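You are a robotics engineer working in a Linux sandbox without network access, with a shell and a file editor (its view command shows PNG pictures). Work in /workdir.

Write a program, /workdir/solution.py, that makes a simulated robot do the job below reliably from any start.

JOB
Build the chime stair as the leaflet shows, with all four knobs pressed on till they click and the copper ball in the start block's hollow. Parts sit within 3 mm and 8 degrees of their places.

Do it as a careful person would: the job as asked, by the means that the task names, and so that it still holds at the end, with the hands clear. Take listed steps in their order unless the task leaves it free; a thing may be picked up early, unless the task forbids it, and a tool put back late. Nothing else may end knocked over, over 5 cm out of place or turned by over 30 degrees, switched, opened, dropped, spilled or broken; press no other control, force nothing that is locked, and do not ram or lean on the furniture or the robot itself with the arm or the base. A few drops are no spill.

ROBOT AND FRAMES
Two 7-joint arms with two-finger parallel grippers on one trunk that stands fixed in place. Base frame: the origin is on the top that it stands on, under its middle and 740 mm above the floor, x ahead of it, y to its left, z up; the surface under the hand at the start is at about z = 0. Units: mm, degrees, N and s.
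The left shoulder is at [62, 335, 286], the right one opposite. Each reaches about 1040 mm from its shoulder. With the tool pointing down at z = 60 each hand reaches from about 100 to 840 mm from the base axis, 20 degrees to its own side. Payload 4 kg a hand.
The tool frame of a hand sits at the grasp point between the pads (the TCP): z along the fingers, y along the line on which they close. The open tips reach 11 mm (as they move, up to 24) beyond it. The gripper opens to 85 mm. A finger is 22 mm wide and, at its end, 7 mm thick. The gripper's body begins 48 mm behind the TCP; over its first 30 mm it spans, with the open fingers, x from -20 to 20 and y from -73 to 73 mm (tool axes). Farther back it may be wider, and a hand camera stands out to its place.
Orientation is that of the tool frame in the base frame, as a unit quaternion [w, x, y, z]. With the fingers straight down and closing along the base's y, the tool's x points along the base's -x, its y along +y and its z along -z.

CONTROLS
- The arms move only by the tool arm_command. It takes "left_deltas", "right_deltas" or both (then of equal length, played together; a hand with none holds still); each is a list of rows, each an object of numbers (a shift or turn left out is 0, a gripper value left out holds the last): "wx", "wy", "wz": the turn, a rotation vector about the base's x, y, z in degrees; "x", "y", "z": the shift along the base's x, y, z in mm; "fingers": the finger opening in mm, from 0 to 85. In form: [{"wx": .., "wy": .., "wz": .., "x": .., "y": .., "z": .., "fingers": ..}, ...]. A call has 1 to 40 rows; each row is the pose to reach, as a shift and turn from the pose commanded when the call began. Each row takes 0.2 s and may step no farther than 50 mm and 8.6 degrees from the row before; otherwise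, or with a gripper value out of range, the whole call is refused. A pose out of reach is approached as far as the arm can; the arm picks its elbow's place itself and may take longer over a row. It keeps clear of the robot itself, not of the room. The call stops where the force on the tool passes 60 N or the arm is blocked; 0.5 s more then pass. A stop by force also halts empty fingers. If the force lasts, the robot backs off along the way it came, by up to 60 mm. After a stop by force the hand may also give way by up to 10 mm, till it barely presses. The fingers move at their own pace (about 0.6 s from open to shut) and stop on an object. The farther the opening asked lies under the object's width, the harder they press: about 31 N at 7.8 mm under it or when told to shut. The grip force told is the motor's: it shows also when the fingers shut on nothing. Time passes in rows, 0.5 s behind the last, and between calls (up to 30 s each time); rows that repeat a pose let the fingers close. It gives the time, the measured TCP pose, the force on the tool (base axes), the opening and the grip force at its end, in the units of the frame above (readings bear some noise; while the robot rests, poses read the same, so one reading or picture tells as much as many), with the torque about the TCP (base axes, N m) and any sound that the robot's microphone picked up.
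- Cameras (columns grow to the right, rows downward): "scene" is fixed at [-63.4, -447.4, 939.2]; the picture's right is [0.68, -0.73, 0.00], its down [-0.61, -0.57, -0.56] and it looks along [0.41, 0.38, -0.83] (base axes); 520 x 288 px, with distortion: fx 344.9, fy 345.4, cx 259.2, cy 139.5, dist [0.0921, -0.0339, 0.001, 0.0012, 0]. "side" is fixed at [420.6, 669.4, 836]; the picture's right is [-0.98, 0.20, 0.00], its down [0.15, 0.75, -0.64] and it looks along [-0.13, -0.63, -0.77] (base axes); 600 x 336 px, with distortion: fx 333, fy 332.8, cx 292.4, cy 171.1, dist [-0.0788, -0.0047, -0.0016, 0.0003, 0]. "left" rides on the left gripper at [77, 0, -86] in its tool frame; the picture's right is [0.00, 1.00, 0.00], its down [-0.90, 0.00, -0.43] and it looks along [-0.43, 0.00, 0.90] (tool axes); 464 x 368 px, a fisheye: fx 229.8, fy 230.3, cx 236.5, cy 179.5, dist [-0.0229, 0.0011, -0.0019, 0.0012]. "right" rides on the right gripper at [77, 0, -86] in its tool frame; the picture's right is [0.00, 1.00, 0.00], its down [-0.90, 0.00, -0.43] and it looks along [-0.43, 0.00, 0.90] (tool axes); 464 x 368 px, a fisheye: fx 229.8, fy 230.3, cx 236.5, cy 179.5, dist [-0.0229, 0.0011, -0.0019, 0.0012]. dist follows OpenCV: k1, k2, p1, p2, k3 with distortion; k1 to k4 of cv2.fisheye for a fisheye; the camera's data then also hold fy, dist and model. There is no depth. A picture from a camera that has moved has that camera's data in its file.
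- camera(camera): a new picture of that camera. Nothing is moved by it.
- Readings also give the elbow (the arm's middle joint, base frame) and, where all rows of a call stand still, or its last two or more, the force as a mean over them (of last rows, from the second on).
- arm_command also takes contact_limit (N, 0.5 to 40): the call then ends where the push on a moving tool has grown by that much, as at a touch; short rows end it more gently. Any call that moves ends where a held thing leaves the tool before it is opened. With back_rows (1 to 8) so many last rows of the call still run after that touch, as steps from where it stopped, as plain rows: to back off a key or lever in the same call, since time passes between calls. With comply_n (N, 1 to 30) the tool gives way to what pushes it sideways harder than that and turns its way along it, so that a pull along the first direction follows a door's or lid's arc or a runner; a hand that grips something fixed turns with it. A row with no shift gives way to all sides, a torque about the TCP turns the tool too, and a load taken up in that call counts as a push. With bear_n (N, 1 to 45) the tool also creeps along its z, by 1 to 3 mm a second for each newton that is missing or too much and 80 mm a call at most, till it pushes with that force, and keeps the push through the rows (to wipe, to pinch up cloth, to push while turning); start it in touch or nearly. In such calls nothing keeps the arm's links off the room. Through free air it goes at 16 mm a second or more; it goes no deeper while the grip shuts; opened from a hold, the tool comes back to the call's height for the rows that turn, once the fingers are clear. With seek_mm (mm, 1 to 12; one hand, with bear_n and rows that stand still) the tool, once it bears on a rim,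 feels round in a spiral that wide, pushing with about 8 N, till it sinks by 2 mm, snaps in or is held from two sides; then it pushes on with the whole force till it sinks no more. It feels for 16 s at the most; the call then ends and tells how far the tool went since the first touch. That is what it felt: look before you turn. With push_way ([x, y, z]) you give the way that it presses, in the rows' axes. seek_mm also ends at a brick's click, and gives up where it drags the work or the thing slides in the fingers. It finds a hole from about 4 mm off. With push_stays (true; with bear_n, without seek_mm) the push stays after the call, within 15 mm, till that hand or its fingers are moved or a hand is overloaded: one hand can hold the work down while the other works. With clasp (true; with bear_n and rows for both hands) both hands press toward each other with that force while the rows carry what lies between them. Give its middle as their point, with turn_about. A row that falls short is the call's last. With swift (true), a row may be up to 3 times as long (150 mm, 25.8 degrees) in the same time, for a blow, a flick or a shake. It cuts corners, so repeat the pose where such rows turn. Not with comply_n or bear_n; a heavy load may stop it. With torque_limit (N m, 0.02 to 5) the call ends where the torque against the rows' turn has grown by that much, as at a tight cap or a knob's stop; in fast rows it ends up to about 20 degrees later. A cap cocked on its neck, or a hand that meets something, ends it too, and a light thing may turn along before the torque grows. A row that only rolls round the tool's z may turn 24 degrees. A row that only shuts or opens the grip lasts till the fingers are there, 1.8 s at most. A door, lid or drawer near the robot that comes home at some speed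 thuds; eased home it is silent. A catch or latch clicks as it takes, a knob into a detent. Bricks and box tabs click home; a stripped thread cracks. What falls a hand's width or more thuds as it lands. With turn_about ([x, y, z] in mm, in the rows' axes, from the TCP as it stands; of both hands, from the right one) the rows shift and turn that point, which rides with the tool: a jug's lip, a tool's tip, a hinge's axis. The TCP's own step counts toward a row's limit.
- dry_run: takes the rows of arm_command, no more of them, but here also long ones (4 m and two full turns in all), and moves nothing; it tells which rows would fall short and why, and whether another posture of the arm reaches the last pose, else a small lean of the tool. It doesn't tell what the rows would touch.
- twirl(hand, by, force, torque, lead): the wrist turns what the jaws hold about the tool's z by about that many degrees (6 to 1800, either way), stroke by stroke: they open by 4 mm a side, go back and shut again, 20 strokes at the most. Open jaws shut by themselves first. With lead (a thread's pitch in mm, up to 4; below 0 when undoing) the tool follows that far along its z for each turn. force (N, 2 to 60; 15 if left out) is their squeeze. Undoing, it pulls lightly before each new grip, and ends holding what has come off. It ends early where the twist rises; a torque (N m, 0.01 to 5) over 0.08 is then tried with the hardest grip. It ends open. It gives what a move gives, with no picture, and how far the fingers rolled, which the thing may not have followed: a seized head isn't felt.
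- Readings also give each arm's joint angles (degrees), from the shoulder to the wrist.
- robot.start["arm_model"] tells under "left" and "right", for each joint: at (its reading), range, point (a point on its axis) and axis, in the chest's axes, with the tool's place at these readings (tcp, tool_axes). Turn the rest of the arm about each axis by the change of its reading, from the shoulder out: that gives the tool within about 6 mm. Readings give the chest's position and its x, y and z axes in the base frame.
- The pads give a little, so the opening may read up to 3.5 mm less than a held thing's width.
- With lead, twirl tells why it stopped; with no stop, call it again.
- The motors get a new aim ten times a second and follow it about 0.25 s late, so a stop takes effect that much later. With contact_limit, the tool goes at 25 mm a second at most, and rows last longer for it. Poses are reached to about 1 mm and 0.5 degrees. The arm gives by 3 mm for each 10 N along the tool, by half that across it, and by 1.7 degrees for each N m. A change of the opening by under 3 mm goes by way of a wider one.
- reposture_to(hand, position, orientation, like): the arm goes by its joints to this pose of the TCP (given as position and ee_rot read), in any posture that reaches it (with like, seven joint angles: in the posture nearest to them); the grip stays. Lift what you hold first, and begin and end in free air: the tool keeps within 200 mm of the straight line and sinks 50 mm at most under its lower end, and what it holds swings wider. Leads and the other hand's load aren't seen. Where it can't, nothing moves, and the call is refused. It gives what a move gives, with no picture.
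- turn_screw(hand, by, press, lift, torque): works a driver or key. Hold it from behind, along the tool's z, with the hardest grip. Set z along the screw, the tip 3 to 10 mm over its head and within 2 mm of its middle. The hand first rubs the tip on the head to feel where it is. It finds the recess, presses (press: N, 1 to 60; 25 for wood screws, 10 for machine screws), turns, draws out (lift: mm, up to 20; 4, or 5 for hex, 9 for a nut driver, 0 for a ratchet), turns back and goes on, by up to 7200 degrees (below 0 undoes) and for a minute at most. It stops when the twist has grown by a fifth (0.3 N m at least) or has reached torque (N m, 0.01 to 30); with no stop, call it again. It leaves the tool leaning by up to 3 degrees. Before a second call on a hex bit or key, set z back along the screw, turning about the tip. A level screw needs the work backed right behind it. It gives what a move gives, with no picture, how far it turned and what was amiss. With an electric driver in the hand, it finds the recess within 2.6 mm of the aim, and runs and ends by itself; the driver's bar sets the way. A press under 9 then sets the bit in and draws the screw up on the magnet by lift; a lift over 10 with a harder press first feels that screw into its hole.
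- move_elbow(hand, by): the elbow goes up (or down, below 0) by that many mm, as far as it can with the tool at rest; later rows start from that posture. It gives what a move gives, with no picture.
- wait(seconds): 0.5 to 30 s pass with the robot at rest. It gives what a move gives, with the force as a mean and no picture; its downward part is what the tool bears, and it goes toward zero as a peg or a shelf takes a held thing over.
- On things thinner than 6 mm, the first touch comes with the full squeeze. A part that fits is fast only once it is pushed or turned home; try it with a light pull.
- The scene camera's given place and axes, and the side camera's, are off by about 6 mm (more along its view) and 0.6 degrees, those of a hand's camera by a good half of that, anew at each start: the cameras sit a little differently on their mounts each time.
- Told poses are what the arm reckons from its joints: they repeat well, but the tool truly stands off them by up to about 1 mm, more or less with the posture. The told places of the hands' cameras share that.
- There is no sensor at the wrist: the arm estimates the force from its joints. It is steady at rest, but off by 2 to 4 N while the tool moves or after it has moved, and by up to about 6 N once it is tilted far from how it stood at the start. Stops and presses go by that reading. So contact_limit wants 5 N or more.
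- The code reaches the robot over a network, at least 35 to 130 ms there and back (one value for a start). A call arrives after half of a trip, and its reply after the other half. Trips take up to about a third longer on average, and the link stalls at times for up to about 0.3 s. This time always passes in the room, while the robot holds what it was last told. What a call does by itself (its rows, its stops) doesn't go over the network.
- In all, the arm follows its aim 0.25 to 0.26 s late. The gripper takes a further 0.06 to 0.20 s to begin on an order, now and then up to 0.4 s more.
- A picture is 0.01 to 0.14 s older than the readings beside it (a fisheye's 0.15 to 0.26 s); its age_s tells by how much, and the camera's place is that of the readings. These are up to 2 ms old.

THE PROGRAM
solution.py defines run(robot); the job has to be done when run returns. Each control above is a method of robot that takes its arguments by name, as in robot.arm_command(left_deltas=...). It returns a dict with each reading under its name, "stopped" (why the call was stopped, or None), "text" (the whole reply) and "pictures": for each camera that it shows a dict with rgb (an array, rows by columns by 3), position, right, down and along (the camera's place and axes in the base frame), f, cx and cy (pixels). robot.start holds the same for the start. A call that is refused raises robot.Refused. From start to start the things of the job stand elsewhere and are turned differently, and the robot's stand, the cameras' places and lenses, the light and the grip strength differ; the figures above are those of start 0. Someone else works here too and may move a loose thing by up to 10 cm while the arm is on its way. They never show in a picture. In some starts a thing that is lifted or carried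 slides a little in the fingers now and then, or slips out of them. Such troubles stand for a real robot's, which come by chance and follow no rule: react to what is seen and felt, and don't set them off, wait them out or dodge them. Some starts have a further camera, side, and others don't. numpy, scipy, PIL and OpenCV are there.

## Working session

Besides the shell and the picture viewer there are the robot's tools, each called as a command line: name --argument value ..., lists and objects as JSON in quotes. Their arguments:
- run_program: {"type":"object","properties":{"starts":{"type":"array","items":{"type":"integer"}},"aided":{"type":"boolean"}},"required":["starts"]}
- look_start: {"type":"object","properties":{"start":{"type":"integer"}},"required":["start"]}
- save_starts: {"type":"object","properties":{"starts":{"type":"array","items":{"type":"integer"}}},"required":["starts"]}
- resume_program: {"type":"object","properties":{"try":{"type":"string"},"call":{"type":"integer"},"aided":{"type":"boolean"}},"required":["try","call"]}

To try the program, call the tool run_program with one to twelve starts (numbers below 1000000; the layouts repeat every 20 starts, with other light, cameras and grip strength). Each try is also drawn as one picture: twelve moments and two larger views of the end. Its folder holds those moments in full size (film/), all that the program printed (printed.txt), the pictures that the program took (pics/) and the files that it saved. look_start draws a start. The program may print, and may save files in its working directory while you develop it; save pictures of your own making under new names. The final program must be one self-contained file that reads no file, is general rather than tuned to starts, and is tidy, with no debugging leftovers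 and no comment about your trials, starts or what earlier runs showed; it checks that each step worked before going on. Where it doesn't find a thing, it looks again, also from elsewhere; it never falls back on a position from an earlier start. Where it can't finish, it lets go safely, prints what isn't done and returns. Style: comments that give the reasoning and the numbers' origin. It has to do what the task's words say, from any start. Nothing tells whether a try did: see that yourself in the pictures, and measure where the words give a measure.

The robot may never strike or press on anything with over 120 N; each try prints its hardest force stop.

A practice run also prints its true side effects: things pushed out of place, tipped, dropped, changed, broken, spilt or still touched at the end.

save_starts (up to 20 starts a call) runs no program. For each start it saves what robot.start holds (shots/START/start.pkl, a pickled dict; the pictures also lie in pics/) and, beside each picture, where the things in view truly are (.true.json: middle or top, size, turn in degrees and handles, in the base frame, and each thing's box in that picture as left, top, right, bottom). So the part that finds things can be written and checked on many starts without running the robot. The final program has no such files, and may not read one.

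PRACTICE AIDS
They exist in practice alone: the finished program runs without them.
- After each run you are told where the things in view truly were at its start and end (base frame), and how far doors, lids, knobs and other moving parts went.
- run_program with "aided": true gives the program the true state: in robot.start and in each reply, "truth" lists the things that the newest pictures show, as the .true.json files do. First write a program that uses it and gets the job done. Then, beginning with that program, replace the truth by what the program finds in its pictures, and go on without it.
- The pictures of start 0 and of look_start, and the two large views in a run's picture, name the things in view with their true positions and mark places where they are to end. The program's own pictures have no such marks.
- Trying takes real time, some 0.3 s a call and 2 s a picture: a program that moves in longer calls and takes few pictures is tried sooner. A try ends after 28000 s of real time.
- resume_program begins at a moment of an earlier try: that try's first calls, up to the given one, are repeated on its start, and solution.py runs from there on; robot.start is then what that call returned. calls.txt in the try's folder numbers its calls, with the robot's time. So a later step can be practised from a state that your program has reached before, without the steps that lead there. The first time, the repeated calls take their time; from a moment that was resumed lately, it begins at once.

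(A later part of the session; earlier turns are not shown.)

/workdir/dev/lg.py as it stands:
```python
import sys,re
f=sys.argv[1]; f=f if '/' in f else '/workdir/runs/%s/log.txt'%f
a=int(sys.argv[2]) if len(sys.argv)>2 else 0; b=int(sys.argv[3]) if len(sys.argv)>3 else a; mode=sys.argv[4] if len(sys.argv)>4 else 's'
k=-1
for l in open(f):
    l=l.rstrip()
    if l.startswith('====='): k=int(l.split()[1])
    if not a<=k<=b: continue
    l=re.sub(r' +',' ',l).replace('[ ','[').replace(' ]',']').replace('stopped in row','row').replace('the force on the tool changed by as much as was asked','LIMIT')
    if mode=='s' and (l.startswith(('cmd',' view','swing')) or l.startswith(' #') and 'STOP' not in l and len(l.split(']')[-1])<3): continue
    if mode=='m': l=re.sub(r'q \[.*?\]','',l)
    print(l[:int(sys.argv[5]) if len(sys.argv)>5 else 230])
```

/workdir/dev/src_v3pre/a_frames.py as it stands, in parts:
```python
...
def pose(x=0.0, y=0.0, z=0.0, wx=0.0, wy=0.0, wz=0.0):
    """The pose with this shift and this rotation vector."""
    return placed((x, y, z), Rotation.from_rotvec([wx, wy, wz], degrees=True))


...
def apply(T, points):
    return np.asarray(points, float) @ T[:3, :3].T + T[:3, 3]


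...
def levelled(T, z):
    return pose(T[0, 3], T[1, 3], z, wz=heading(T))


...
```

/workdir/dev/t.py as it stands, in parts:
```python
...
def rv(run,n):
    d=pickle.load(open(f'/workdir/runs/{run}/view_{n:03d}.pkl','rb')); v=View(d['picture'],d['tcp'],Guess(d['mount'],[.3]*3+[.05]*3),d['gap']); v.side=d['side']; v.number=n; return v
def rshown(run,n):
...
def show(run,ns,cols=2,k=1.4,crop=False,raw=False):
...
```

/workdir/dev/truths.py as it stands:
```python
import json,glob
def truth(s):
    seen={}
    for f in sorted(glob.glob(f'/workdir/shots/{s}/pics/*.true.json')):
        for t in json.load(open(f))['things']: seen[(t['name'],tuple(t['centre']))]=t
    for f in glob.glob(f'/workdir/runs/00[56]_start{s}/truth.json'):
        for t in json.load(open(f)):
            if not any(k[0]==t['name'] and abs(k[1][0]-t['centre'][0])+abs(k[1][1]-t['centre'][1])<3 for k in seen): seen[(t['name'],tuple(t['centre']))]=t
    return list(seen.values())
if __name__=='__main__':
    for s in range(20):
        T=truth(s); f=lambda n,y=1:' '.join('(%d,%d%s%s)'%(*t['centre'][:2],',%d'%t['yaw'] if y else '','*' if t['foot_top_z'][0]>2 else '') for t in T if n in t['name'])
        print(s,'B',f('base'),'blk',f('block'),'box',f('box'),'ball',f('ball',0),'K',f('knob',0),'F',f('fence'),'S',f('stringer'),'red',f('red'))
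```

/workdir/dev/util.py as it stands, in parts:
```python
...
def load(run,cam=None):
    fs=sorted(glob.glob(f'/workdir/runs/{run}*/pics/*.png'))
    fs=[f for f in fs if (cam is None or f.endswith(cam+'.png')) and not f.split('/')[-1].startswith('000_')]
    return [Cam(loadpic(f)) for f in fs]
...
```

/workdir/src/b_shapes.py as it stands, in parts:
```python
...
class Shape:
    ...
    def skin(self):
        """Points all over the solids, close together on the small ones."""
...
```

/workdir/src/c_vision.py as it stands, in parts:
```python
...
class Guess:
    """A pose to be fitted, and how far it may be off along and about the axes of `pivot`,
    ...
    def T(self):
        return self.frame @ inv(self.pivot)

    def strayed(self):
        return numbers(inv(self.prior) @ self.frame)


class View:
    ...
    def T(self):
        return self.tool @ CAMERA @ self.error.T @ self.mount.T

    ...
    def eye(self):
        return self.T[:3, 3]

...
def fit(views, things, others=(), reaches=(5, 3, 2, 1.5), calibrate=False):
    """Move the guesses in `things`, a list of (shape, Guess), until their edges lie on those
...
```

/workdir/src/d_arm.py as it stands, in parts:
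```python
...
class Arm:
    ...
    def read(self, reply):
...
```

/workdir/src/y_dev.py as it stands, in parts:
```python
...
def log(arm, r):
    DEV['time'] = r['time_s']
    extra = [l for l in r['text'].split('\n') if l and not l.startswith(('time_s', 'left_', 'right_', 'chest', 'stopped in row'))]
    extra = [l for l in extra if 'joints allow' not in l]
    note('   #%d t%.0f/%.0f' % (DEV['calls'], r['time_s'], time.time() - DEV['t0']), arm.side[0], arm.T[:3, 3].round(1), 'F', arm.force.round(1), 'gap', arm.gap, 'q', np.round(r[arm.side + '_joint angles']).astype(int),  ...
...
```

View /workdir/pics/a.png

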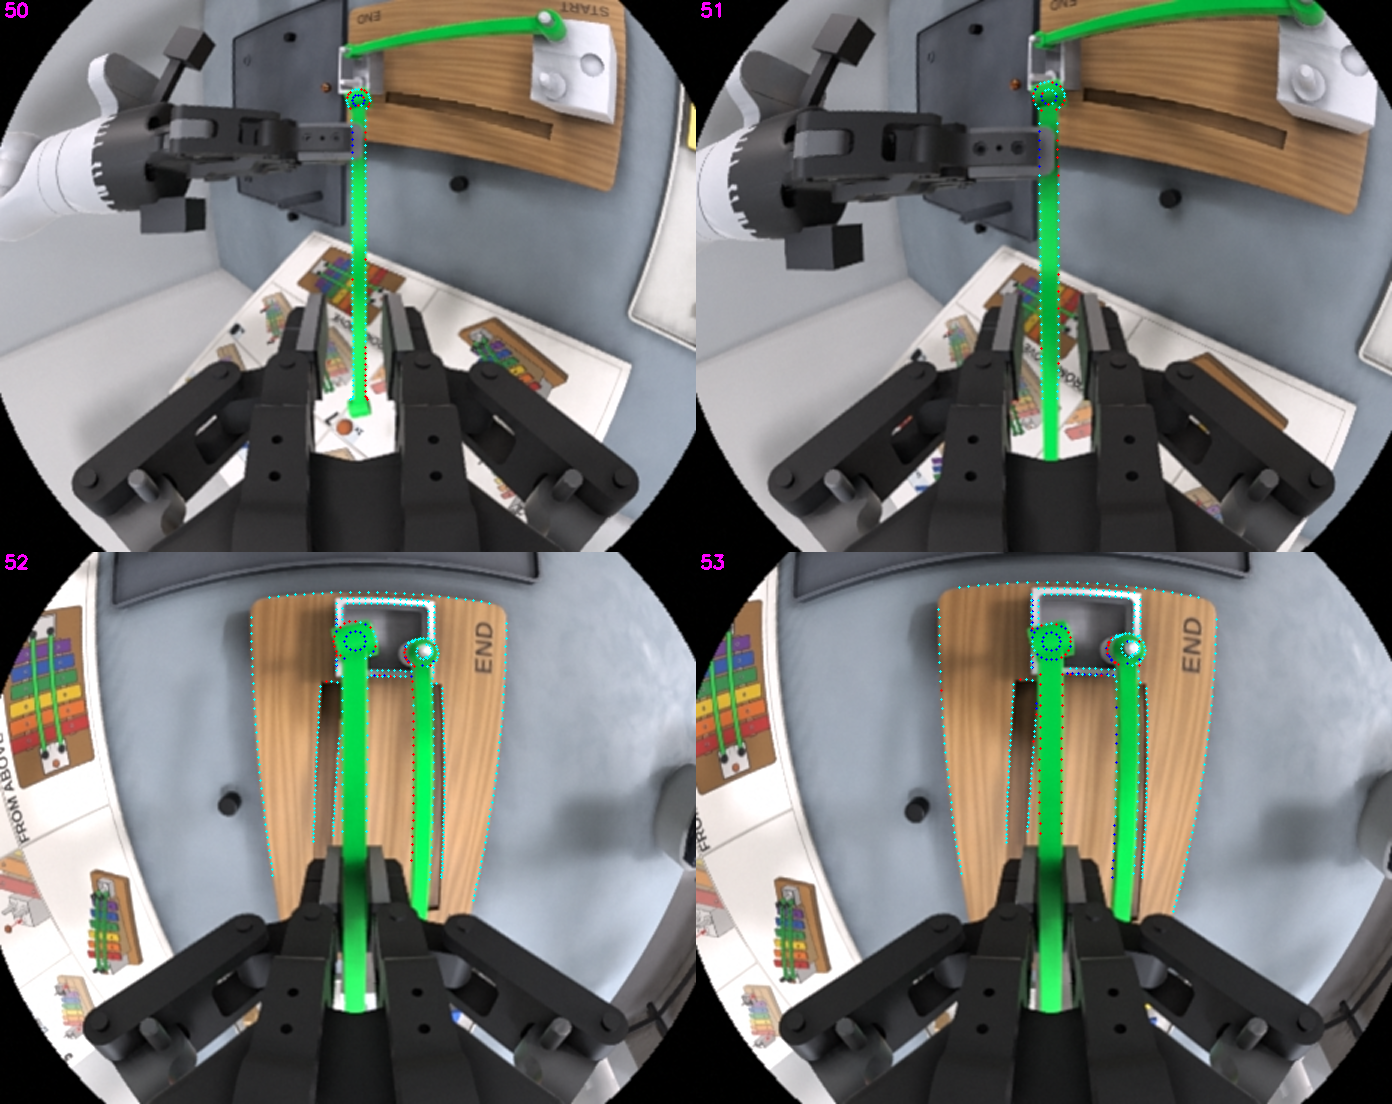

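```bash
cd /workdir; python3 -c "
exec(open('dev/t.py').read())
show('013_start41',[47,48,49,50],cols=2,k=-640,crop=True)
import pickle
for n in (47,49,50,52):
    d=pickle.load(open('runs/013_start41/view_%03d.pkl'%n,'rb'))
    print(n,[t for t in d['truth'] if 'fence' in t['name']])
" | cut -c1-900
```

```text
47 [{'name': 'sloping fence', 'centre': [351.0, -306.0, 13.0], 'size': [211.0, 15.0, 71.0], 'yaw': 51.0, 'tilt': 17, 'foot_top_z': [-51.0, 77.0]}, {'name': 'sloping fence', 'centre': [310.0, -6.0, 80.0], 'size': [211.0, 15.0, 71.0], 'yaw': 89.0, 'tilt': 180, 'foot_top_z': [44.0, 115.0]}]
49 [{'name': 'sloping fence', 'centre': [351.0, -306.0, 13.0], 'size': [211.0, 15.0, 71.0], 'yaw': 51.0, 'tilt': 17, 'foot_top_z': [-51.0, 77.0]}, {'name': 'sloping fence', 'centre': [310.0, -6.0, 80.0], 'size': [211.0, 15.0, 71.0], 'yaw': 89.0, 'tilt': 180, 'foot_top_z': [44.0, 115.0]}]
50 [{'name': 'sloping fence', 'centre': [459.0, 3.0, 149.0], 'size': [211.0, 15.0, 71.0], 'yaw': -155.0, 'tilt': 46, 'foot_top_z': [119.0, 179.0]}, {'name': 'sloping fence', 'centre': [310.0, -6.0, 80.0], 'size': [211.0, 15.0, 71.0], 'yaw': 89.0, 'tilt': 180, 'foot_top_z': [44.0, 115.0]}]
52 [{'name': 'sloping fence', 'centre': [342.0, -8.0, 119.0], 'size': [211.0, 15.0, 71.0], 'yaw': -74.0, 'tilt': 86, 'foot_top_z': [81.0, 157.0]}, {'name': 'sloping fence', 'centre': [310.0, -6.0, 80.0], 'size': [211.0, 15.0, 71.0], 'yaw': 89.0, 'tilt': 180, 'foot_top_z': [44.0, 115.0]}]
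```

View /workdir/pics/a.png

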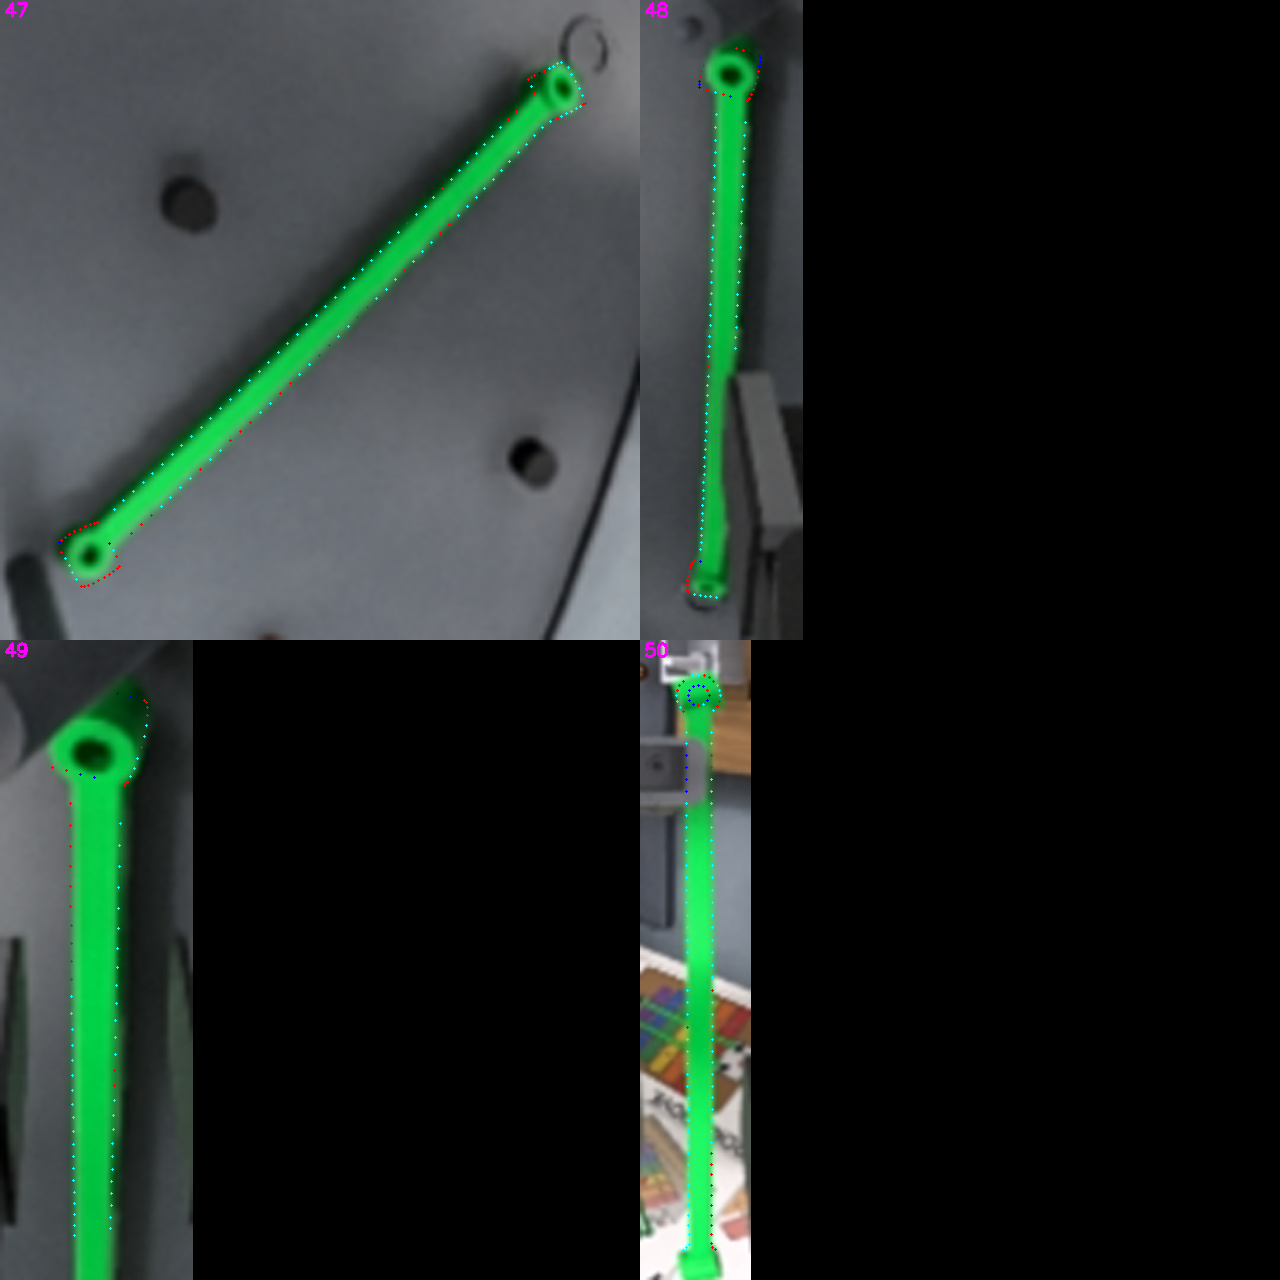

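```bash
cd /workdir; python3 dev/brief.py 013_start42 013_start43 013_start44 013_start45 | cut -c1-900; python3 dev/lg.py 013_start42 15 15 s 200 | grep -v "^route\|^stair\|^flips" | head -90
```

```text
013_start42  cal0.99 cal0.98
   8 start R s.73 s.69 !start block dropped on purpose! L(detour) s1.0 s1.0 L s1.0 s1.0 w.8/.7 w.76/.73 D5.6 w.75/.7 D1.2 w.93/i.66
   9 end R(detour) s.72 s.67 R s.72 s.73 !end box dropped on purpose! R(detour) s1.0 s1.0 L s1.0 s1.0 w.93/.83 w.92/.83 D0.5 w.93/i.81
   11 fence R s.84 s.85 <LEFT TOOL> ! it slipped out of the fingers! R s1.0 s1.0 w.87/.8 w.88/.8 D-0.9 F-0.2 w.85/i.84
   12 fence R s.85 s.84 !fence dropped on purpose! R s1.0 s1.0 ! lies otherwise than it seemed! R s1.0 ! lies otherwise than it seemed! R s1.0 s1.0 w.86/.76 w.85/.73 D-0.7 F-0.5 w.81/i.83
   13 knob L s.8 s.8 <thud> !knob dropped on purpose! R s1.0 s1.0 w.8/.6 w.8/.6 D3.6 <snap>
   15 knob R s.8 s.8 !knob dropped on purpose! R(detour) s1.0 s1.0 L(detour) s1.0 s1.0 L s1.0 s1.0 w.84/.52<SLID -2.4,0.1,2.8 r-0.0> w.84/.56 D3.2 w.76/.39<SLID -3.3,0.1,3.5 r-0.0> D-1.0 w.77/.46<SLID -1.7,-0.1,1.8 r-0.0> D-2.1 w.79/.5 D-2.4 w.76/.5 D-1.7 !knob it would not go in! R s1.0 ! lies otherwise than it seemed! R s1.0 ! lies otherwise than it seemed! L(detour) s1.0 s1.0 L(detour) s1.0 s1.0 L s1.0 s1.0 w.77/.5 w.8/.51<SLID -1.4,0.1,2.3 r-0.0> D3.0 <snap> END 1388/1940
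013_start43  cal0.99 cal0.99
   0 string L s.88 s.89 !stringer dropped on purpose! R s1.0 s1.0 w.92/.7<SLID -0.4,-0.1,16.2 r-3.9> w.91/.86<SLID -1.0,0.1,4.7 r2.7> D2.7 w.92/i.75
   1 string L s.88 s.88 !stringer dropped on purpose! L s1.0 s1.0 w.55/.81 w.55/.83 D-1.2 w.59/i.8
   2 purple L s.84 s.87 !purple bar dropped on purpose! L s1.0 s1.0 <LEFT TOOL> !purple bar the grip missed! L(detour) s1.0 s1.0 ! lies otherwise than it seemed! L(detour) s1.0 s1.0 L s1.0 ! lies otherwise than it seemed! L s1.0 s1.0 <LEFT TOOL> ! it slipped out of the fingers! L s1.0 s1.0 ! is not a number from 0 to 85)! L s1.0 s1.0 ! is not a number from 0 to 85)! R s1.0 s1.0 ! is not a number from 0 to 85)! L s1.0 s1.0 ! is not a number from 0 to 85)! L s1.0 s1.0 ! is not a number from 0 to 85)! R s1.0 ! lies otherwise than it seemed! L s1.0 s1.0 ! lies otherwise than it seemed! L s1.0 s1.0 ! is not a number from 0 to 85)!
   3 blue R s.9 s.87 !blue bar dropped on purpose! !ar no way to take it was found! !ar no way to take it was found! !ar no way to take it was found! !ar no way to take it was found! !ar no way to take it was found! !ar no way to take it was found! !ar no way to take it was found! !ar no way to take it was found! !ar no way to take it was found! !ar no way to take it was found! !ar no way to take it was found! !ar no way to take it was found! !ar no way to take it was found! END 953/1149
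013_start44  cal0.99 cal0.99
   0 string L s.82 s.84 !stringer dropped on purpose! L s1.0 s1.0 !stringer the grip missed! L s1.0 s.0 !tringer it is not where it was! L s1.0 s1.0 w.93/.65 w.94/.79 D0.0 w.94/i.82
   1 string L s.07 !tringer it is not where it was! L s1.0 s1.0 !stringer dropped on purpose! R s1.0 s1.0 w.85/.7 w.87/.84 D0.2 w.85/i.8
   2 purple L s.84 s.9 !purple bar dropped on purpose! L s1.0 s1.0 w.77/.79<SLID -2.5,0.0,3.4 r-0.8> w.76/.82 D7.3 w.76/.82 D7.0 w.75/.82 D-2.0 F-0.5 w.75/i.87
   3 blue L s.91 s.84 !blue bar dropped on purpose! L s1.0 ! lies otherwise than it seemed! L s1.0 s1.0 ! lies otherwise than it seemed! L s1.0 s1.0 w.72/.78 w.74/.79 D-0.2 F-1.0 w.73/i.89 END 913/1130
013_start45  cal0.99 cal0.99
   0 string L s.87 s.87 w.9/.58 w.93/.78 D0.1 w.92/i.75
   1 string L s.86 s.86 w.85/.74<SLID 0.1,0.0,6.7 r-0.3> w.83/.8 D0.6 w.83/i.76
   2 purple L s.84 s.89 <LEFT TOOL> ! it slipped out of the fingers! L s1.0 s1.0 !e bar the fingers have no room! L s1.0 s1.0 w.76/.84 w.76/.85 D-0.7 F0.0 w.76/i.82
   3 blue R s.91 s.85 !blue bar dropped on purpose! R s1.0 s1.0 w.7/.83<SLID -1.2,-0.0,2.8 r-0.7> w.69/.84 D0.3 F-0.1 w.72/i.89 END 526/766
===== 15 knob call 453 t 921.2
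plan knob right 6.2 [5.04 -0.01 27.82 -178.45 0.15 23.49] (7.5, 0, -15) None
sight knob 0.8 [0.1 -0.02 -0.04 0.01 0. 0.02] [302.19 -361.7 4.21 0. 0. 0.12]
sight knob 0.8 [-0.1 0.06 -0.18 -0. 0. -0.2] [302.09 -361.64 4.03 0. 0.01 -0.08]
DROP 15 [287.57 -392.63 63.44 -81.91 -13.48 24.63]
TROUBLE knob dropped on purpose
glimpses [((0.77), array([303., -365., 11.])), ((0.67), array([303., -366., 10.])), ((0.62), array([299., -375., 39.])), ((0.61), array([298., -377., 44.])), ((0.65), array([230., -281., 44.]))]
locate knob 0.91 [303.25 -364.52 10.9] 90 (4, 4, 0.5, 0.15, 0.15, 4)
plan knob right 27.2 [21.36 0. 0.93 110.05 0. -142.44] 119 [255.98 -110.52 7.5 0. -90. 0.]
locate knob 0.95 [303.12 -364.36 11.09] 90 (4, 4, 0.5, 0.15, 0.15, 4)
sight knob 1.0 [0.27 -0.01 0.16 -0.42 -0.01 0.] [308.14 -368.56 11.16 -30.94 -85.72 -31.35]
locate knob 0.94 [303.11 -364.02 11.28] 90 (4, 4, 0.5, 0.15, 0.15, 4)
sight knob 1.0 [0.12 0.26 0.24 0.01 -0. -0.] [308.12 -368.2 11.28 -30.93 -85.73 -31.34]
plan knob left 18.4 [18.96 -0. 19.81 -0. -135. 0.] 202 [367.47 -112.53 0. -0. 0. 30.]
locate knob 0.85 [249.16 -110.54 7.45] 90 (4, 4, 0.5, 0.15, 0.15, 4)
sight knob 1.0 [-0.14 -0.29 -0.08 -1.23 -0. 0.] [255.73 -110.69 7.36 -0.97 -90. -0.97]
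locate knob 0.92 [249.15 -110.36 7.57] 90 (4, 4, 0.5, 0.15, 0.15, 4)
sight knob 1.0 [0.26 0.21 0.15 0.2 0.01 0.] [255.58 -110.48 7.62 -0.81 -89.99 -0.81]
 #528 t1076/1430 l [383.8 -102.6 24.6] F [-1.4 1.9 3.] gap 14.4 q [31 65 -2 69 -39 74 138] STOP row 14 (left hand): LIMIT; the
plan knob left 0.4 [0. -0. 25.8 127.28 -127.28 -0.] (7.5, 0, 0) None
locate knob 0.85 [367.87 -112.14 6.49] 0 (4, 4, 0.5, 0.15, 0.15, 4)
sight knob 1.0 [0.55 -0.27 -0.03 0.01 0. 0.] [367.86 -112.12 -0.03 0.01 0. 30.]
locate knob 0.92 [367.68 -112.11 6.5] 0 (4, 4, 0.5, 0.15, 0.15, 4)
sight knob 1.0 [-0.15 0.11 0.02 0.01 0. 0.] [367.67 -112.09 -0.01 0.02 0.01 30.]
line_up 0.52 load [-2.41 0.11 2.78 -0. -0.01 -0.] off [2.93 -0.26 34.49 0.16 0.09 0.11]
line_up 0.56 load [-0.63 0.04 0.84 -0. -0.01 -0.] off [0.43 0.33 12.72 0.15 0.15 0.13]
aligned [-0.38 -0.07 10.04 -0.23 -0.23 -0.43] end 0
 #558 t1126/1509 l [145.3 27.4 90.7] F [-0.6 0.8 2.1] gap 14.4 q [74 23 0 128 0 30 -73] STOP row 10 (left hand): LIMIT; the
descended [0.71 0.14 3.24 -0.23 -0.23 -0.43]
line_up 0.39 load [-3.26 0.09 3.52 -0. -0.02 -0.] off [3.94 0.19 -6.96 -0.16 -0.2 -0.46]
aligned [-0.32 -0.57 10.41 0.33 0.09 0.] end 0
descended [-0.63 -0.03 -0.99 0.33 0.09 0.]
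line_up 0.46 load [-1.72 -0.07 1.84 0. -0.02 0.] off [-0.09 1.03 -3.97 0.39 -0.05 0.19]
aligned [-0.37 -0.25 10.12 -0.37 0.05 0.22] end 0
descended [-0.26 -0.13 -2.08 -0.37 0.05 0.22]
line_up 0.5 load [-0.24 -0.1 0.08 0. -0. 0.] off [-0.49 1.03 -3.79 -0.57 -0.07 0.39]
aligned [-0.26 0.1 10.1 -0.56 -0.03 -0.17] end 0
descended [-0.46 0.26 -2.38 -0.22 -0.14 -0.17]
line_up 0.5 load [-0.18 -0.04 0.15 0. -0. 0.] off [-0.22 0.53 -3.86 -0.13 -0.08 -0.15]
aligned [-0.14 0.12 9.64 -0.18 -0.11 -0.23] end 0
descended [-0.01 0.29 -1.66 -0.18 -0.11 -0.23]
TROUBLE knob it would not go in
plan knob right 0.9 [-0. 0. 25.8 179.32 15.69 0.] (7.5, 0, 0) None
locate knob 0.7 [364.66 -103.73 6.47] 0 (4, 4, 0.5, 0.15, 0.15, 4)
sight knob 1.0 [1.66 8.18 -0.05 -0.03 -0. 0.] [364.54 -103.79 -0.06 -0.01 0. 30.]
TROUBLE knob it lies otherwise than it seemed
plan knob right 0.4 [-0. 0. 25.8 179.32 15.69 0.] (7.5, 0, 0) None
locate knob 0.91 [364.77 -103.21 7.49] 90 (4, 4, 0.5, 0.15, 0.15, 4)
sight knob 1.0 [-0.02 -6.09 7.52 -72.35 -67.25 -72.36] [367.57 -109.07 7.47 -49.92 -79.6 -49.92]
TROUBLE knob it lies otherwise than it seemed
plan knob left 24.3 [18.3 0. 6.5 127.28 0. -127.28] 104 [315.98 -110.52 7.5 0. -90. 0.]
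locate knob 0.92 [364.96 -103.12 7.58] 90 (4, 4, 0.5, 0.15, 0.15, 4)
sight knob 1.0 [0.21 0.14 -0.01 -1.15 0.02 -0.] [367.7 -109.02 7.67 -50.79 -79.2 -50.8]
locate knob 0.96 [365.08 -102.98 7.35] 90 (4, 4, 0.5, 0.15, 0.15, 4)
sight knob 1.0 [-0.39 0.15 0.08 -0.05 0.01 -0.] [367.8 -108.88 7.28 -50.82 -79.18 -50.84]
plan knob left 18.4 [18.96 -0. 19.81 -0. -135. 0.] 202 [367.47 -112.53 0. -0. 0. 30.]
locate knob 0.85 [309.72 -110.3 7.46] 90 (4, 4, 0.5, 0.15, 0.15, 4)
sight knob 1.0 [-0.11 -0.32 -0.29 -3.17 -0. 0.] [316.27 -110.72 7.39 -2.49 -89.98 -2.49]
locate knob 0.92 [309.8 -110.09 7.46] 90 (4, 4, 0.5, 0.15, 0.15, 4)
sight knob 1.0 [0.09 0.44 0.01 1.46 0.01 0.] [316.28 -110.28 7.47 -1.35 -89.99 -1.35]
 #656 t1312/1827 l [383.7 -103.4 24.7] F [-0.5 2.2 1.6] gap 14.8 q [30 65 -5 69 -37 73 137] STOP row 14 (left hand): LIMIT; the
plan knob left 1.5 [0. -0. 25.8 93.27 -153.95 -0.] (7.5, 0, 0) None
locate knob 0.85 [370.21 -111.89 6.49] 0 (4, 4, 0.5, 0.15, 0.15, 4)
sight knob 1.0 [2.58 -0.6 -0.02 0.01 0. 0.] [370.21 -111.88 -0.02 0.01 0. 30.]
locate knob 0.94 [369.91 -111.79 6.45] 0 (4, 4, 0.5, 0.15, 0.15, 4)
sight knob 1.0 [-0.2 0.26 -0.09 0.01 -0. -0.] [369.91 -111.76 -0.11 0.02 0. 30.]
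line_up 0.5 load [-1.16 0.2 1.07 -0. -0.01 -0.] off [1.22 0.53 36.2 -0.06 -0.11 -0.15]
line_up 0.51 load [-1.43 0.13 2.32 -0. -0.01 -0.] off [1.58 0.03 11.81 -0.09 -0.11 -0.08]
aligned [0.09 0.05 9.31 -0.11 -0.14 0.3] end 0
 #686 t1369/1915 l [145.2 27.7 90.1] F [-0.4 0.9 1.2] gap 15.2 q [74 22 0 128 0 29 -74] STOP row 9 (left hand): LIMIT; the c
descended [0.01 0.8 3.01 0. -0.14 0.3]
 #687 t1371/1921 l [144.4 28.3 84.1] F [-2.7 0.5 8.3] gap 15.2 q [74 23 0 129 0 28 -74] heard: snap
END 1387.5 1940.289713859558
```

```bash
cd /workdir; python3 dev/lg.py 013_start43 0 1 s 200 | grep -v "^route\|^flips" | head -90
```

```text
===== 0 stringer call 34 t 91.0
plan stringer left 1.5 [-13.5 0. 42.34 180. 0. 0.] (0, 0) None
sight stringer 0.88 [0.13 -0.48 -0.07 -0. 0.03 -0.17] [455.12 313.77 3.81 0.04 0.06 -85.23]
sight stringer 0.89 [-0.16 -0. 0.37 -0. 0.03 0.12] [455.11 313.93 4.17 0.05 0.08 -85.12]
DROP 0 [301.4 -93.5 60.82 -6.88 -77.48 -162.15]
TROUBLE stringer dropped on purpose
glimpses [((0.83), array([294., -95., 39.])), ((0.83), array([294., -95., 39.])), ((0.66), array([321., -96., 46.])), ((0.66), array([321., -96., 46.])), ((0.63), array([276., -100., 52.]))]
locate stringer 0.86 [295.86 -96.61 40.99] 0 (4, 4, 0.5, 0.15, 0.15, 4)
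plan stringer right 1.3 [-13.5 0. 42.34 180. 0. 0.] (0, 0) None
locate stringer 0.84 [293.96 -96.14 38.92] 0 (4, 4, 0.5, 0.15, 0.15, 4)
sight stringer 1.0 [1.62 -0.38 -2.35 0.15 0.1 -0.18] [294.07 -96.16 0.13 -0.12 0.14 179.26]
locate stringer 0.84 [293.52 -96.04 38.73] 0 (4, 4, 0.5, 0.15, 0.15, 4)
sight stringer 1.0 [0.28 0.08 -0.05 0.16 0.04 -0.01] [293.79 -96.23 0.08 -0.19 0.39 179.24]
stair 0.92 [-0.31 0.03 -0.08 -0.09 0.19 -0.05]
line_up 0.7 load [-0.38 -0.12 16.25 0.06 -3.92 -0.22] off [-2.09 0.21 8.91 0.15 3.77 0.15]
stair 0.91 [0.12 0.13 -0.14 -0.13 0.17 -0.03]
line_up 0.86 load [-1.04 0.07 4.73 0.02 2.69 0.02] off [1.31 0.01 7.75 0.24 -2.66 0.06]
aligned [0.84 0.83 8.17 0.05 -0.08 -0.13] end 0
 #92 t241/423 r [253.4 66.2 81.9] F [-0.9 1.4 1.6] gap 11.9 q [61 35 -3 105 0 41 119] STOP row 9 (right hand): LIMIT; the
descended [-0.39 -0.02 2.67 -0.07 -0.08 -0.14]
stair 0.92 [-0.38 0.12 -0.28 -0.12 0.11 0.03]
inspect stringer 0.75 [-1.17 0.3 0.5 -0. -0.02 0.02]
===== 1 stringer call 96 t 245.2
plan stringer left 1.6 [-13.5 0. 42.34 180. 0. 0.] (0, 0) None
sight stringer 0.88 [0.04 -0.45 0.02 0. 0.01 0.] [401.26 309.23 3.95 -0.01 0.02 -85.09]
sight stringer 0.88 [0.03 -0.07 0.22 -0.01 0.06 -0.] [401.18 309.19 4.17 0.02 0.07 -85.09]
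DROP 1 [420.19 -93.52 88.01 -40.98 -4.97 -0.03]
TROUBLE stringer dropped on purpose
glimpses [((0.66), array([424., -144., 12.])), ((0.62), array([425., -144., 10.])), ((0.42), array([579., -160., 53.])), ((0.42), array([556., -145., 97.])), ((0.41), array([605., -142., 11.]))]
locate stringer 0.6 [422.44 -144.22 12.58] 82 (10, 10, 10, 6, 6, 6)
plan stringer left 7.5 [40.87 17.32 22. 90. -0.58 -0.58] 9 meeting [446.26 203.1 63.13 43.86 12.18 28.84] None
locate stringer 0.66 [422.57 -144.44 13.68] 81 (4, 4, 0.5, 0.15, 0.15, 4)
sight stringer 1.0 [0.39 0.53 0.26 0. -0.28 0.19] [424.14 -106.94 7.95 81.12 -2.34 -1.13]
locate stringer 0.76 [422.19 -144.34 13.62] 81 (4, 4, 0.5, 0.15, 0.15, 4)
sight stringer 1.0 [-0.44 -0.22 -0.12 -0.06 0.02 0.01] [423.7 -106.83 7.7 81.06 -2.34 -1.1]
in hand 0.73 [0.74 -3.96 -0.1 0.46 -0.08 2.56]
in hand 0.72 [0.03 0.11 0.11 0.05 0.09 -0.02]
stair 0.55 [1.45 0.09 1.23 0.2 0.09 -0.07]
line_up 0.81 load [0.13 -0.13 -0.37 0.15 -0.25 -0.41] off [-1.03 0.12 24.71 -0.11 -0.15 0.46]
stair 0.55 [0.03 -0.23 1.55 0.28 0.03 -0.07]
line_up 0.83 load [0. 0.07 -0.09 0.06 -0.1 -0.06] off [-0.19 0.22 12.11 -0.14 -0.01 0.59]
aligned [-0.61 -0.14 7.95 0.31 0.23 -0.41] end 0
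descended [-0.21 0.2 -1.2 0.3 0.46 -0.3]
stair 0.59 [0.01 0.05 1.18 0.13 0.06 0.11]
inspect stringer 0.8 [0.35 0.09 -0.64 -0. 0.01 -0.07]
```

```bash
cd /workdir; python3 dev/brief.py 011 013 | grep -E "^   [0-9]" | python3 -c "
import sys,re,collections
D=collections.defaultdict(list); F=collections.defaultdict(list); S=collections.defaultdict(list); I=collections.defaultdict(list)
for l in sys.stdin:
    w=l.split(); k=w[1] if w[1] not in ('purple','blue','green','yellow','orange','red') else 'bar'
    D[k]+=[float(x) for x in re.findall(r' D(-?[\d.]+)',l)]; F[k]+=[float(x) for x in re.findall(r' F(-?[\d.]+)',l)]
    S[k]+=[float(x) for x in re.findall(r' w\.\d+/(\.\d+)',l)]; I[k]+=[float(x) for x in re.findall(r'/i(\.\d+)',l)]
for k in D: print(k,'D',sorted(D[k]),'\n  F',sorted(F[k])[:3],sorted(F[k])[-3:],' lineup',sorted(S[k])[:6],' insp',sorted(I[k])[:6])
"
```

```text
string D [-1.2, -0.5, -0.4, -0.2, -0.2, -0.2, -0.1, -0.1, -0.1, -0.1, -0.1, 0.0, 0.0, -0.0, -0.0, 0.0, 0.0, 0.1, 0.1, 0.1, 0.2, 0.2, 0.2, 0.3, 0.3, 0.4, 0.4, 0.6, 0.6, 2.3, 2.4, 2.7] 
  F [] []  lineup [0.3, 0.3, 0.33, 0.43, 0.44, 0.45]  insp [0.7, 0.71, 0.73, 0.73, 0.75, 0.75]
bar D [-2.0, -0.9, -0.9, -0.9, -0.9, -0.8, -0.8, -0.8, -0.7, -0.7, -0.7, -0.7, -0.7, -0.6, -0.6, -0.5, -0.5, -0.5, -0.5, -0.4, -0.4, -0.4, -0.4, -0.4, -0.4, -0.3, -0.3, -0.3, -0.3, -0.2, -0.2, -0.2, -0.2, -0.2, -0.2, -0.2, -0.2, -0.2, -0.1, -0.1, -0.1, -0.1, -0.1, -0.1, -0.1, -0.1, -0.1, -0.1, 0.0, 0.0, 0.0, 0.0, 0.0, -0.0, 0.0, 0.1, 0.1, 0.2, 0.2, 0.2, 0.2, 0.3, 0.3, 0.3, 0.3, 0.3, 0.5, 0.5, 0.5, 1.6, 2.5, 2.5, 3.1, 4.2, 4.4, 4.5, 4.5, 5.4, 7.0, 7.0, 7.3, 8.2] 
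  F [-1.0, -0.8, -0.7] [0.1, 0.2, 0.3]  lineup [0.57, 0.57, 0.58, 0.59, 0.62, 0.62]  insp [0.78, 0.79, 0.8, 0.8, 0.81, 0.81]
start D [0.9, 1.0, 1.0, 1.1, 1.2, 1.2, 1.2, 1.3, 1.4, 1.6, 1.9, 5.6, 6.2, 6.6] 
  F [] []  lineup [0.62, 0.64, 0.64, 0.65, 0.66, 0.67]  insp [0.6, 0.63, 0.66, 0.66, 0.68, 0.69]
end D [0.4, 0.5, 1.0, 1.2, 1.2, 1.3, 1.4, 1.5, 1.6, 1.8, 2.0] 
  F [] []  lineup [0.55, 0.56, 0.56, 0.61, 0.62, 0.62]  insp [0.59, 0.63, 0.65, 0.66, 0.67, 0.68]
ball D [-0.7, -0.5, -0.3, -0.2, -0.1, 0.1, 0.2, 0.8] 
  F [] []  lineup [0.24, 0.28, 0.36, 0.37, 0.39, 0.44]  insp [0.66, 0.69, 0.72, 0.72, 0.75, 0.75]
fence D [-0.9, -0.9, -0.7, -0.6, -0.5, -0.5, -0.4, -0.3, -0.3, -0.2, 0.0, 0.0, 0.1, 0.2, 0.2, 0.3, 0.3, 0.4, 10.1] 
  F [-0.5, -0.3, -0.2] [0.3, 0.4, 0.4]  lineup [0.47, 0.47, 0.67, 0.7, 0.71, 0.73]  insp [0.81, 0.81, 0.82, 0.82, 0.83, 0.83]
knob D [-2.4, -2.1, -1.8, -1.7, -1.4, -1.3, -1.1, -1.0, -1.0, -0.9, -0.8, -0.8, -0.8, -0.8, -0.7, -0.6, -0.5, -0.3, -0.2, -0.2, -0.2, -0.1, -0.1, -0.0, 0.2, 0.3, 1.1, 2.6, 3.0, 3.2, 3.6, 4.2, 4.3, 5.4, 5.6] 
  F [] []  lineup [0.25, 0.25, 0.26, 0.29, 0.29, 0.33]  insp [0.5, 0.59, 0.66, 0.69, 0.72, 0.75]
```

```bash
cd /workdir; python3 dev/brief.py 011 | grep -E "^011|string|start |end " | cut -c1-200 | grep -E "^011|D(2|5|6)\.|/\.[34]"
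```

```text
011_start20  cal0.99 cal0.99
   0 string L s.84 s.86 w.95/.44 w.92/.75 D0.0 w.94/i.81
   1 string L s.83 s.84 w.84/.48 w.84/.78 D-0.4 w.85/i.8
011_start21  cal0.99 cal0.99
   0 string L s.8 s.83 w.95/.46 w.89/.75 D0.0 w.91/i.73
   1 string L s.81 s.83 w.81/.43 w.86/.77 D-0.2 w.87/i.75
011_start22  cal0.99 cal0.99
   0 string L s.8 s.86 w.94/.48 w.92/.79 D-0.1 w.92/i.8
011_start23  cal0.98 cal0.98
011_start24  cal0.99 cal0.99
   0 string L s.75 s.81 w.95/.47 w.93/.8 D-0.1 w.93/i.78
   1 string L s.8 s.82 w.83/.47 w.84/.79 D-0.1 w.84/i.8
   9 end L s.62 s.56 w.61/.55 w.79/.63 D2.0 w.74/i.68
011_start25  cal0.99 cal0.99
   0 string L s.84 s.86 w.95/.45 w.93/.79 D-0.5 w.92/i.76
   1 string L s.81 s.85 w.81/.45 w.8/.81 D0.2 w.82/i.79
011_start26  cal0.99 cal0.99
   0 string L s.86 s.89 w.95/.52 w.94/.82 D2.4 w.94/i.78
   1 string L s.87 s.88 w.83/.47 w.87/.85 D0.1 w.88/i.8
   8 start R s.77 s.68 w.71/.68 w.8/.7 D6.2 w.77/.69 D6.6 w.63/.71 D0.9 w.63/i.74
011_start27  cal0.99 cal0.99
011_start28  cal0.99 cal0.99
   0 string L s.83 s.85 w.95/.49 w.9/.81 D0.6 w.94/i.83
   1 string L s.83 s.83 w.72/.48 w.77/.81 D0.4 w.77/i.79
011_start29  cal0.99 cal0.99
   0 string L s.77 s.82 w.95/.3 w.93/.62 D0.2 w.95/i.71
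   1 string L s.81 s.82 w.71/.33 w.75/.68 D-0.2 w.74/i.7
011_start30  cal0.98 cal0.99
   0 string L s.83 s.85 w.93/.5 w.91/.82 D2.3 w.93/i.77
   1 string L s.84 s.85 w.81/.47 w.82/.8 D-0.1 w.86/i.78
011_start31  cal0.99 cal0.99
   0 string L s.86 s.85 w.95/.3 w.92/.61 D0.4 w.93/i.76
```

```bash
cd /workdir; cat > dev/t_insp.py <<'EOF'
exec(open('/workdir/dev/t.py').read())
import re
for run in sorted(glob.glob('/workdir/runs/01[13]_*')):
    n=None
    for l in open(run+'/log.txt'):
        if l.startswith('   view'): n=int(l.split()[1])
        if l.startswith('inspect') and l.split()[1] in sys.argv[1:]:
            r=run.split('/')[-1]; v=rv(r,n); (P,O)=rshown(r,n); sh,T=P[1]; others=O+[P[0]]
            out=[]; L=np.ptp(sh.skin[:,0])
            for name,D in (('flat',np.eye(4)),('x+',pose(z=3,wy=-math.degrees(6/L))),('x-',pose(z=3,wy=math.degrees(6/L)))):
                g=Guess(T@D,(1,1,.3,.1,.1,1)); s,=fit([v],[(sh,g)],others); out.append('%s %.2f'%(name,s))
            g=Guess(T,(1,1,2,1,2,1)); s,=fit([v],[(sh,g)],others)
            print(r,n,l.split()[1],out,'free %.2f'%s,g.strayed(),flush=True)
EOF
python3 dev/t_insp.py stringer | cut -c1-200
```

```text
011_start20 15 stringer ['flat 0.81', 'x+ 0.68', 'x- 0.65'] free 0.81 [-0.01  0.09  0.1   0.11  0.08 -0.03]
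011_start20 20 stringer ['flat 0.80', 'x+ 0.63', 'x- 0.64'] free 0.80 [-0.01 -0.03  0.03 -0.04  0.03  0.01]
011_start21 15 stringer ['flat 0.73', 'x+ 0.60', 'x- 0.57'] free 0.73 [ 0.05  0.1   0.11  0.13 -0.   -0.04]
011_start21 20 stringer ['flat 0.75', 'x+ 0.58', 'x- 0.56'] free 0.74 [-0.1   0.03 -0.03  0.03  0.18 -0.01]
011_start22 15 stringer ['flat 0.80', 'x+ 0.66', 'x- 0.63'] free 0.80 [ 0.02  0.1   0.06  0.13 -0.   -0.04]
011_start22 20 stringer ['flat 0.82', 'x+ 0.69', 'x- 0.66'] free 0.82 [-0.04 -0.05 -0.02 -0.07  0.05  0.02]
011_start23 15 stringer ['flat 0.77', 'x+ 0.65', 'x- 0.60'] free 0.77 [ 0.04  0.05  0.07  0.07 -0.01 -0.02]
011_start23 20 stringer ['flat 0.73', 'x+ 0.64', 'x- 0.59'] free 0.73 [ 0.01 -0.07  0.09 -0.08  0.05  0.02]
011_start24 15 stringer ['flat 0.78', 'x+ 0.64', 'x- 0.62'] free 0.78 [ 0.    0.03  0.04  0.03  0.03 -0.01]
011_start24 20 stringer ['flat 0.80', 'x+ 0.65', 'x- 0.63'] free 0.80 [-0.04 -0.01 -0.02 -0.02  0.06  0.  ]
011_start25 15 stringer ['flat 0.76', 'x+ 0.59', 'x- 0.63'] free 0.76 [-0.03  0.13  0.04  0.17  0.07 -0.05]
011_start25 20 stringer ['flat 0.78', 'x+ 0.61', 'x- 0.66'] free 0.78 [-0.07  0.01  0.07  0.01  0.16 -0.  ]
011_start26 15 stringer ['flat 0.78', 'x+ 0.69', 'x- 0.63'] free 0.78 [-0.    0.09 -0.01  0.12 -0.   -0.03]
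011_start26 20 stringer ['flat 0.80', 'x+ 0.68', 'x- 0.63'] free 0.79 [-0.07 -0.02 -0.02 -0.03  0.12  0.01]
011_start27 15 stringer ['flat 0.80', 'x+ 0.66', 'x- 0.63'] free 0.79 [-0.03  0.03  0.1   0.05  0.11 -0.01]
011_start27 20 stringer ['flat 0.77', 'x+ 0.63', 'x- 0.63'] free 0.77 [ 0.04  0.03  0.02  0.03 -0.06 -0.01]
011_start28 15 stringer ['flat 0.83', 'x+ 0.73', 'x- 0.65'] free 0.83 [ 0.04 -0.02  0.09 -0.03 -0.02  0.01]
011_start28 20 stringer ['flat 0.79', 'x+ 0.64', 'x- 0.63'] free 0.79 [ 0.04 -0.15  0.01 -0.19 -0.06  0.06]
011_start29 15 stringer ['flat 0.70', 'x+ 0.45', 'x- 0.54'] free 0.70 [ 0.17 -0.   -0.16  0.   -0.09 -0.01]
011_start29 20 stringer ['flat 0.70', 'x+ 0.46', 'x- 0.54'] free 0.70 [ 0.14 -0.1  -0.08 -0.13 -0.09  0.04]
011_start30 15 stringer ['flat 0.77', 'x+ 0.64', 'x- 0.59'] free 0.76 [-0.09  0.15  0.    0.19  0.16 -0.05]
011_start30 20 stringer ['flat 0.78', 'x+ 0.62', 'x- 0.62'] free 0.78 [-0.05  0.05  0.01  0.07  0.11 -0.02]
011_start31 15 stringer ['flat 0.75', 'x+ 0.51', 'x- 0.59'] free 0.75 [ 0.17  0.13 -0.1   0.18 -0.12 -0.05]
011_start31 20 stringer ['flat 0.82', 'x+ 0.66', 'x- 0.66'] free 0.82 [ 0.04 -0.07 -0.   -0.08 -0.08  0.02]
013_start40 21 stringer ['flat 0.75', 'x+ 0.57', 'x- 0.57'] free 0.75 [-0.07 -0.01 -0.01 -0.    0.12 -0.  ]
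013_start40 30 stringer ['flat 0.77', 'x+ 0.63', 'x- 0.60'] free 0.77 [-0.06  0.1   0.04  0.12  0.13 -0.04]
013_start43 19 stringer ['flat 0.76', 'x+ 0.81', 'x- 0.66'] free 0.82 [ 1.56  0.03  1.86  0.05 -1.26 -0.01]
013_start43 30 stringer ['flat 0.79', 'x+ 0.64', 'x- 0.63'] free 0.79 [-0.35  0.   -0.53 -0.    0.25  0.01]
013_start44 25 stringer ['flat 0.82', 'x+ 0.69', 'x- 0.63'] free 0.82 [ 0.04 -0.06  0.03 -0.08 -0.04  0.02]
013_start44 41 stringer ['flat 0.80', 'x+ 0.68', 'x- 0.63'] free 0.80 [ 0.04 -0.04  0.08 -0.05 -0.02  0.02]
013_start45 15 stringer ['flat 0.75', 'x+ 0.60', 'x- 0.59'] free 0.75 [ 0.04  0.07  0.04  0.09 -0.04 -0.02]
013_start45 20 stringer ['flat 0.76', 'x+ 0.63', 'x- 0.61'] free 0.76 [ 0.01 -0.02  0.09 -0.03  0.03  0.01]
```

```bash
cd /workdir; cat > dev/t_insp.py <<'EOF'
exec(open('/workdir/dev/t.py').read())
import re,collections
R=collections.defaultdict(list)
for run in sorted(glob.glob('/workdir/runs/01[13]_*')):
    n=None
    for l in open(run+'/log.txt'):
        if l.startswith('   view'): n=int(l.split()[1])
        if l.startswith('inspect'):
            r=run.split('/')[-1]; v=rv(r,n); (P,O)=rshown(r,n); sh,T=P[1]; others=O+[P[0]]
            k=l.split()[1]; k='bar' if l.split()[2]=='bar' else k
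            if k=='knob': continue
            T0=levelled(T,T[2,3]) if 0 else T
            g=Guess(T0,(1,1,2,1,2,1)); s,=fit([v],[(sh,g)],others)
            dz=(apply(g.T,sh.skin)-apply(T0,sh.skin))[:,2]; R[k].append((round(dz[np.abs(dz).argmax()],1),r[-2:],n))
for k,v in R.items(): v.sort(); print(k,len(v),[(float(a),b,c) for a,b,c in v[:4]+v[-4:]])
EOF
python3 dev/t_insp.py | cut -c1-250
```

```text
stringer 32 [(-0.9, '43', 30), (-0.3, '21', 20), (-0.3, '29', 15), (-0.3, '31', 15), (0.3, '25', 20), (0.3, '27', 15), (0.3, '30', 15), (3.6, '43', 19)]
bar 71 [(-2.4, '22', 36), (-2.2, '30', 53), (-2.1, '22', 25), (-2.1, '27', 25), (0.5, '22', 41), (1.1, '23', 57), (1.6, '22', 51), (1.9, '27', 50)]
start 11 [(-0.4, '27', 55), (-0.2, '24', 55), (-0.2, '31', 55), (-0.1, '20', 55), (0.3, '25', 60), (0.3, '42', 22), (0.4, '29', 55), (0.4, '41', 21)]
end 11 [(-0.5, '25', 65), (-0.4, '21', 63), (-0.4, '27', 62), (-0.4, '29', 60), (0.3, '22', 63), (0.5, '41', 32), (0.6, '42', 35), (1.1, '31', 64)]
ball 14 [(-1.0, '21', 97), (-0.9, '25', 70), (-0.7, '27', 67), (-0.7, '31', 69), (-0.4, '20', 88), (-0.4, '21', 68), (-0.4, '29', 92), (0.0, '26', 68)]
fence 18 [(-2.0, '41', 43), (-1.0, '31', 74), (0.2, '29', 75), (0.3, '21', 73), (1.3, '42', 59), (1.8, '20', 98), (2.2, '25', 75), (3.7, '20', 93)]
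```

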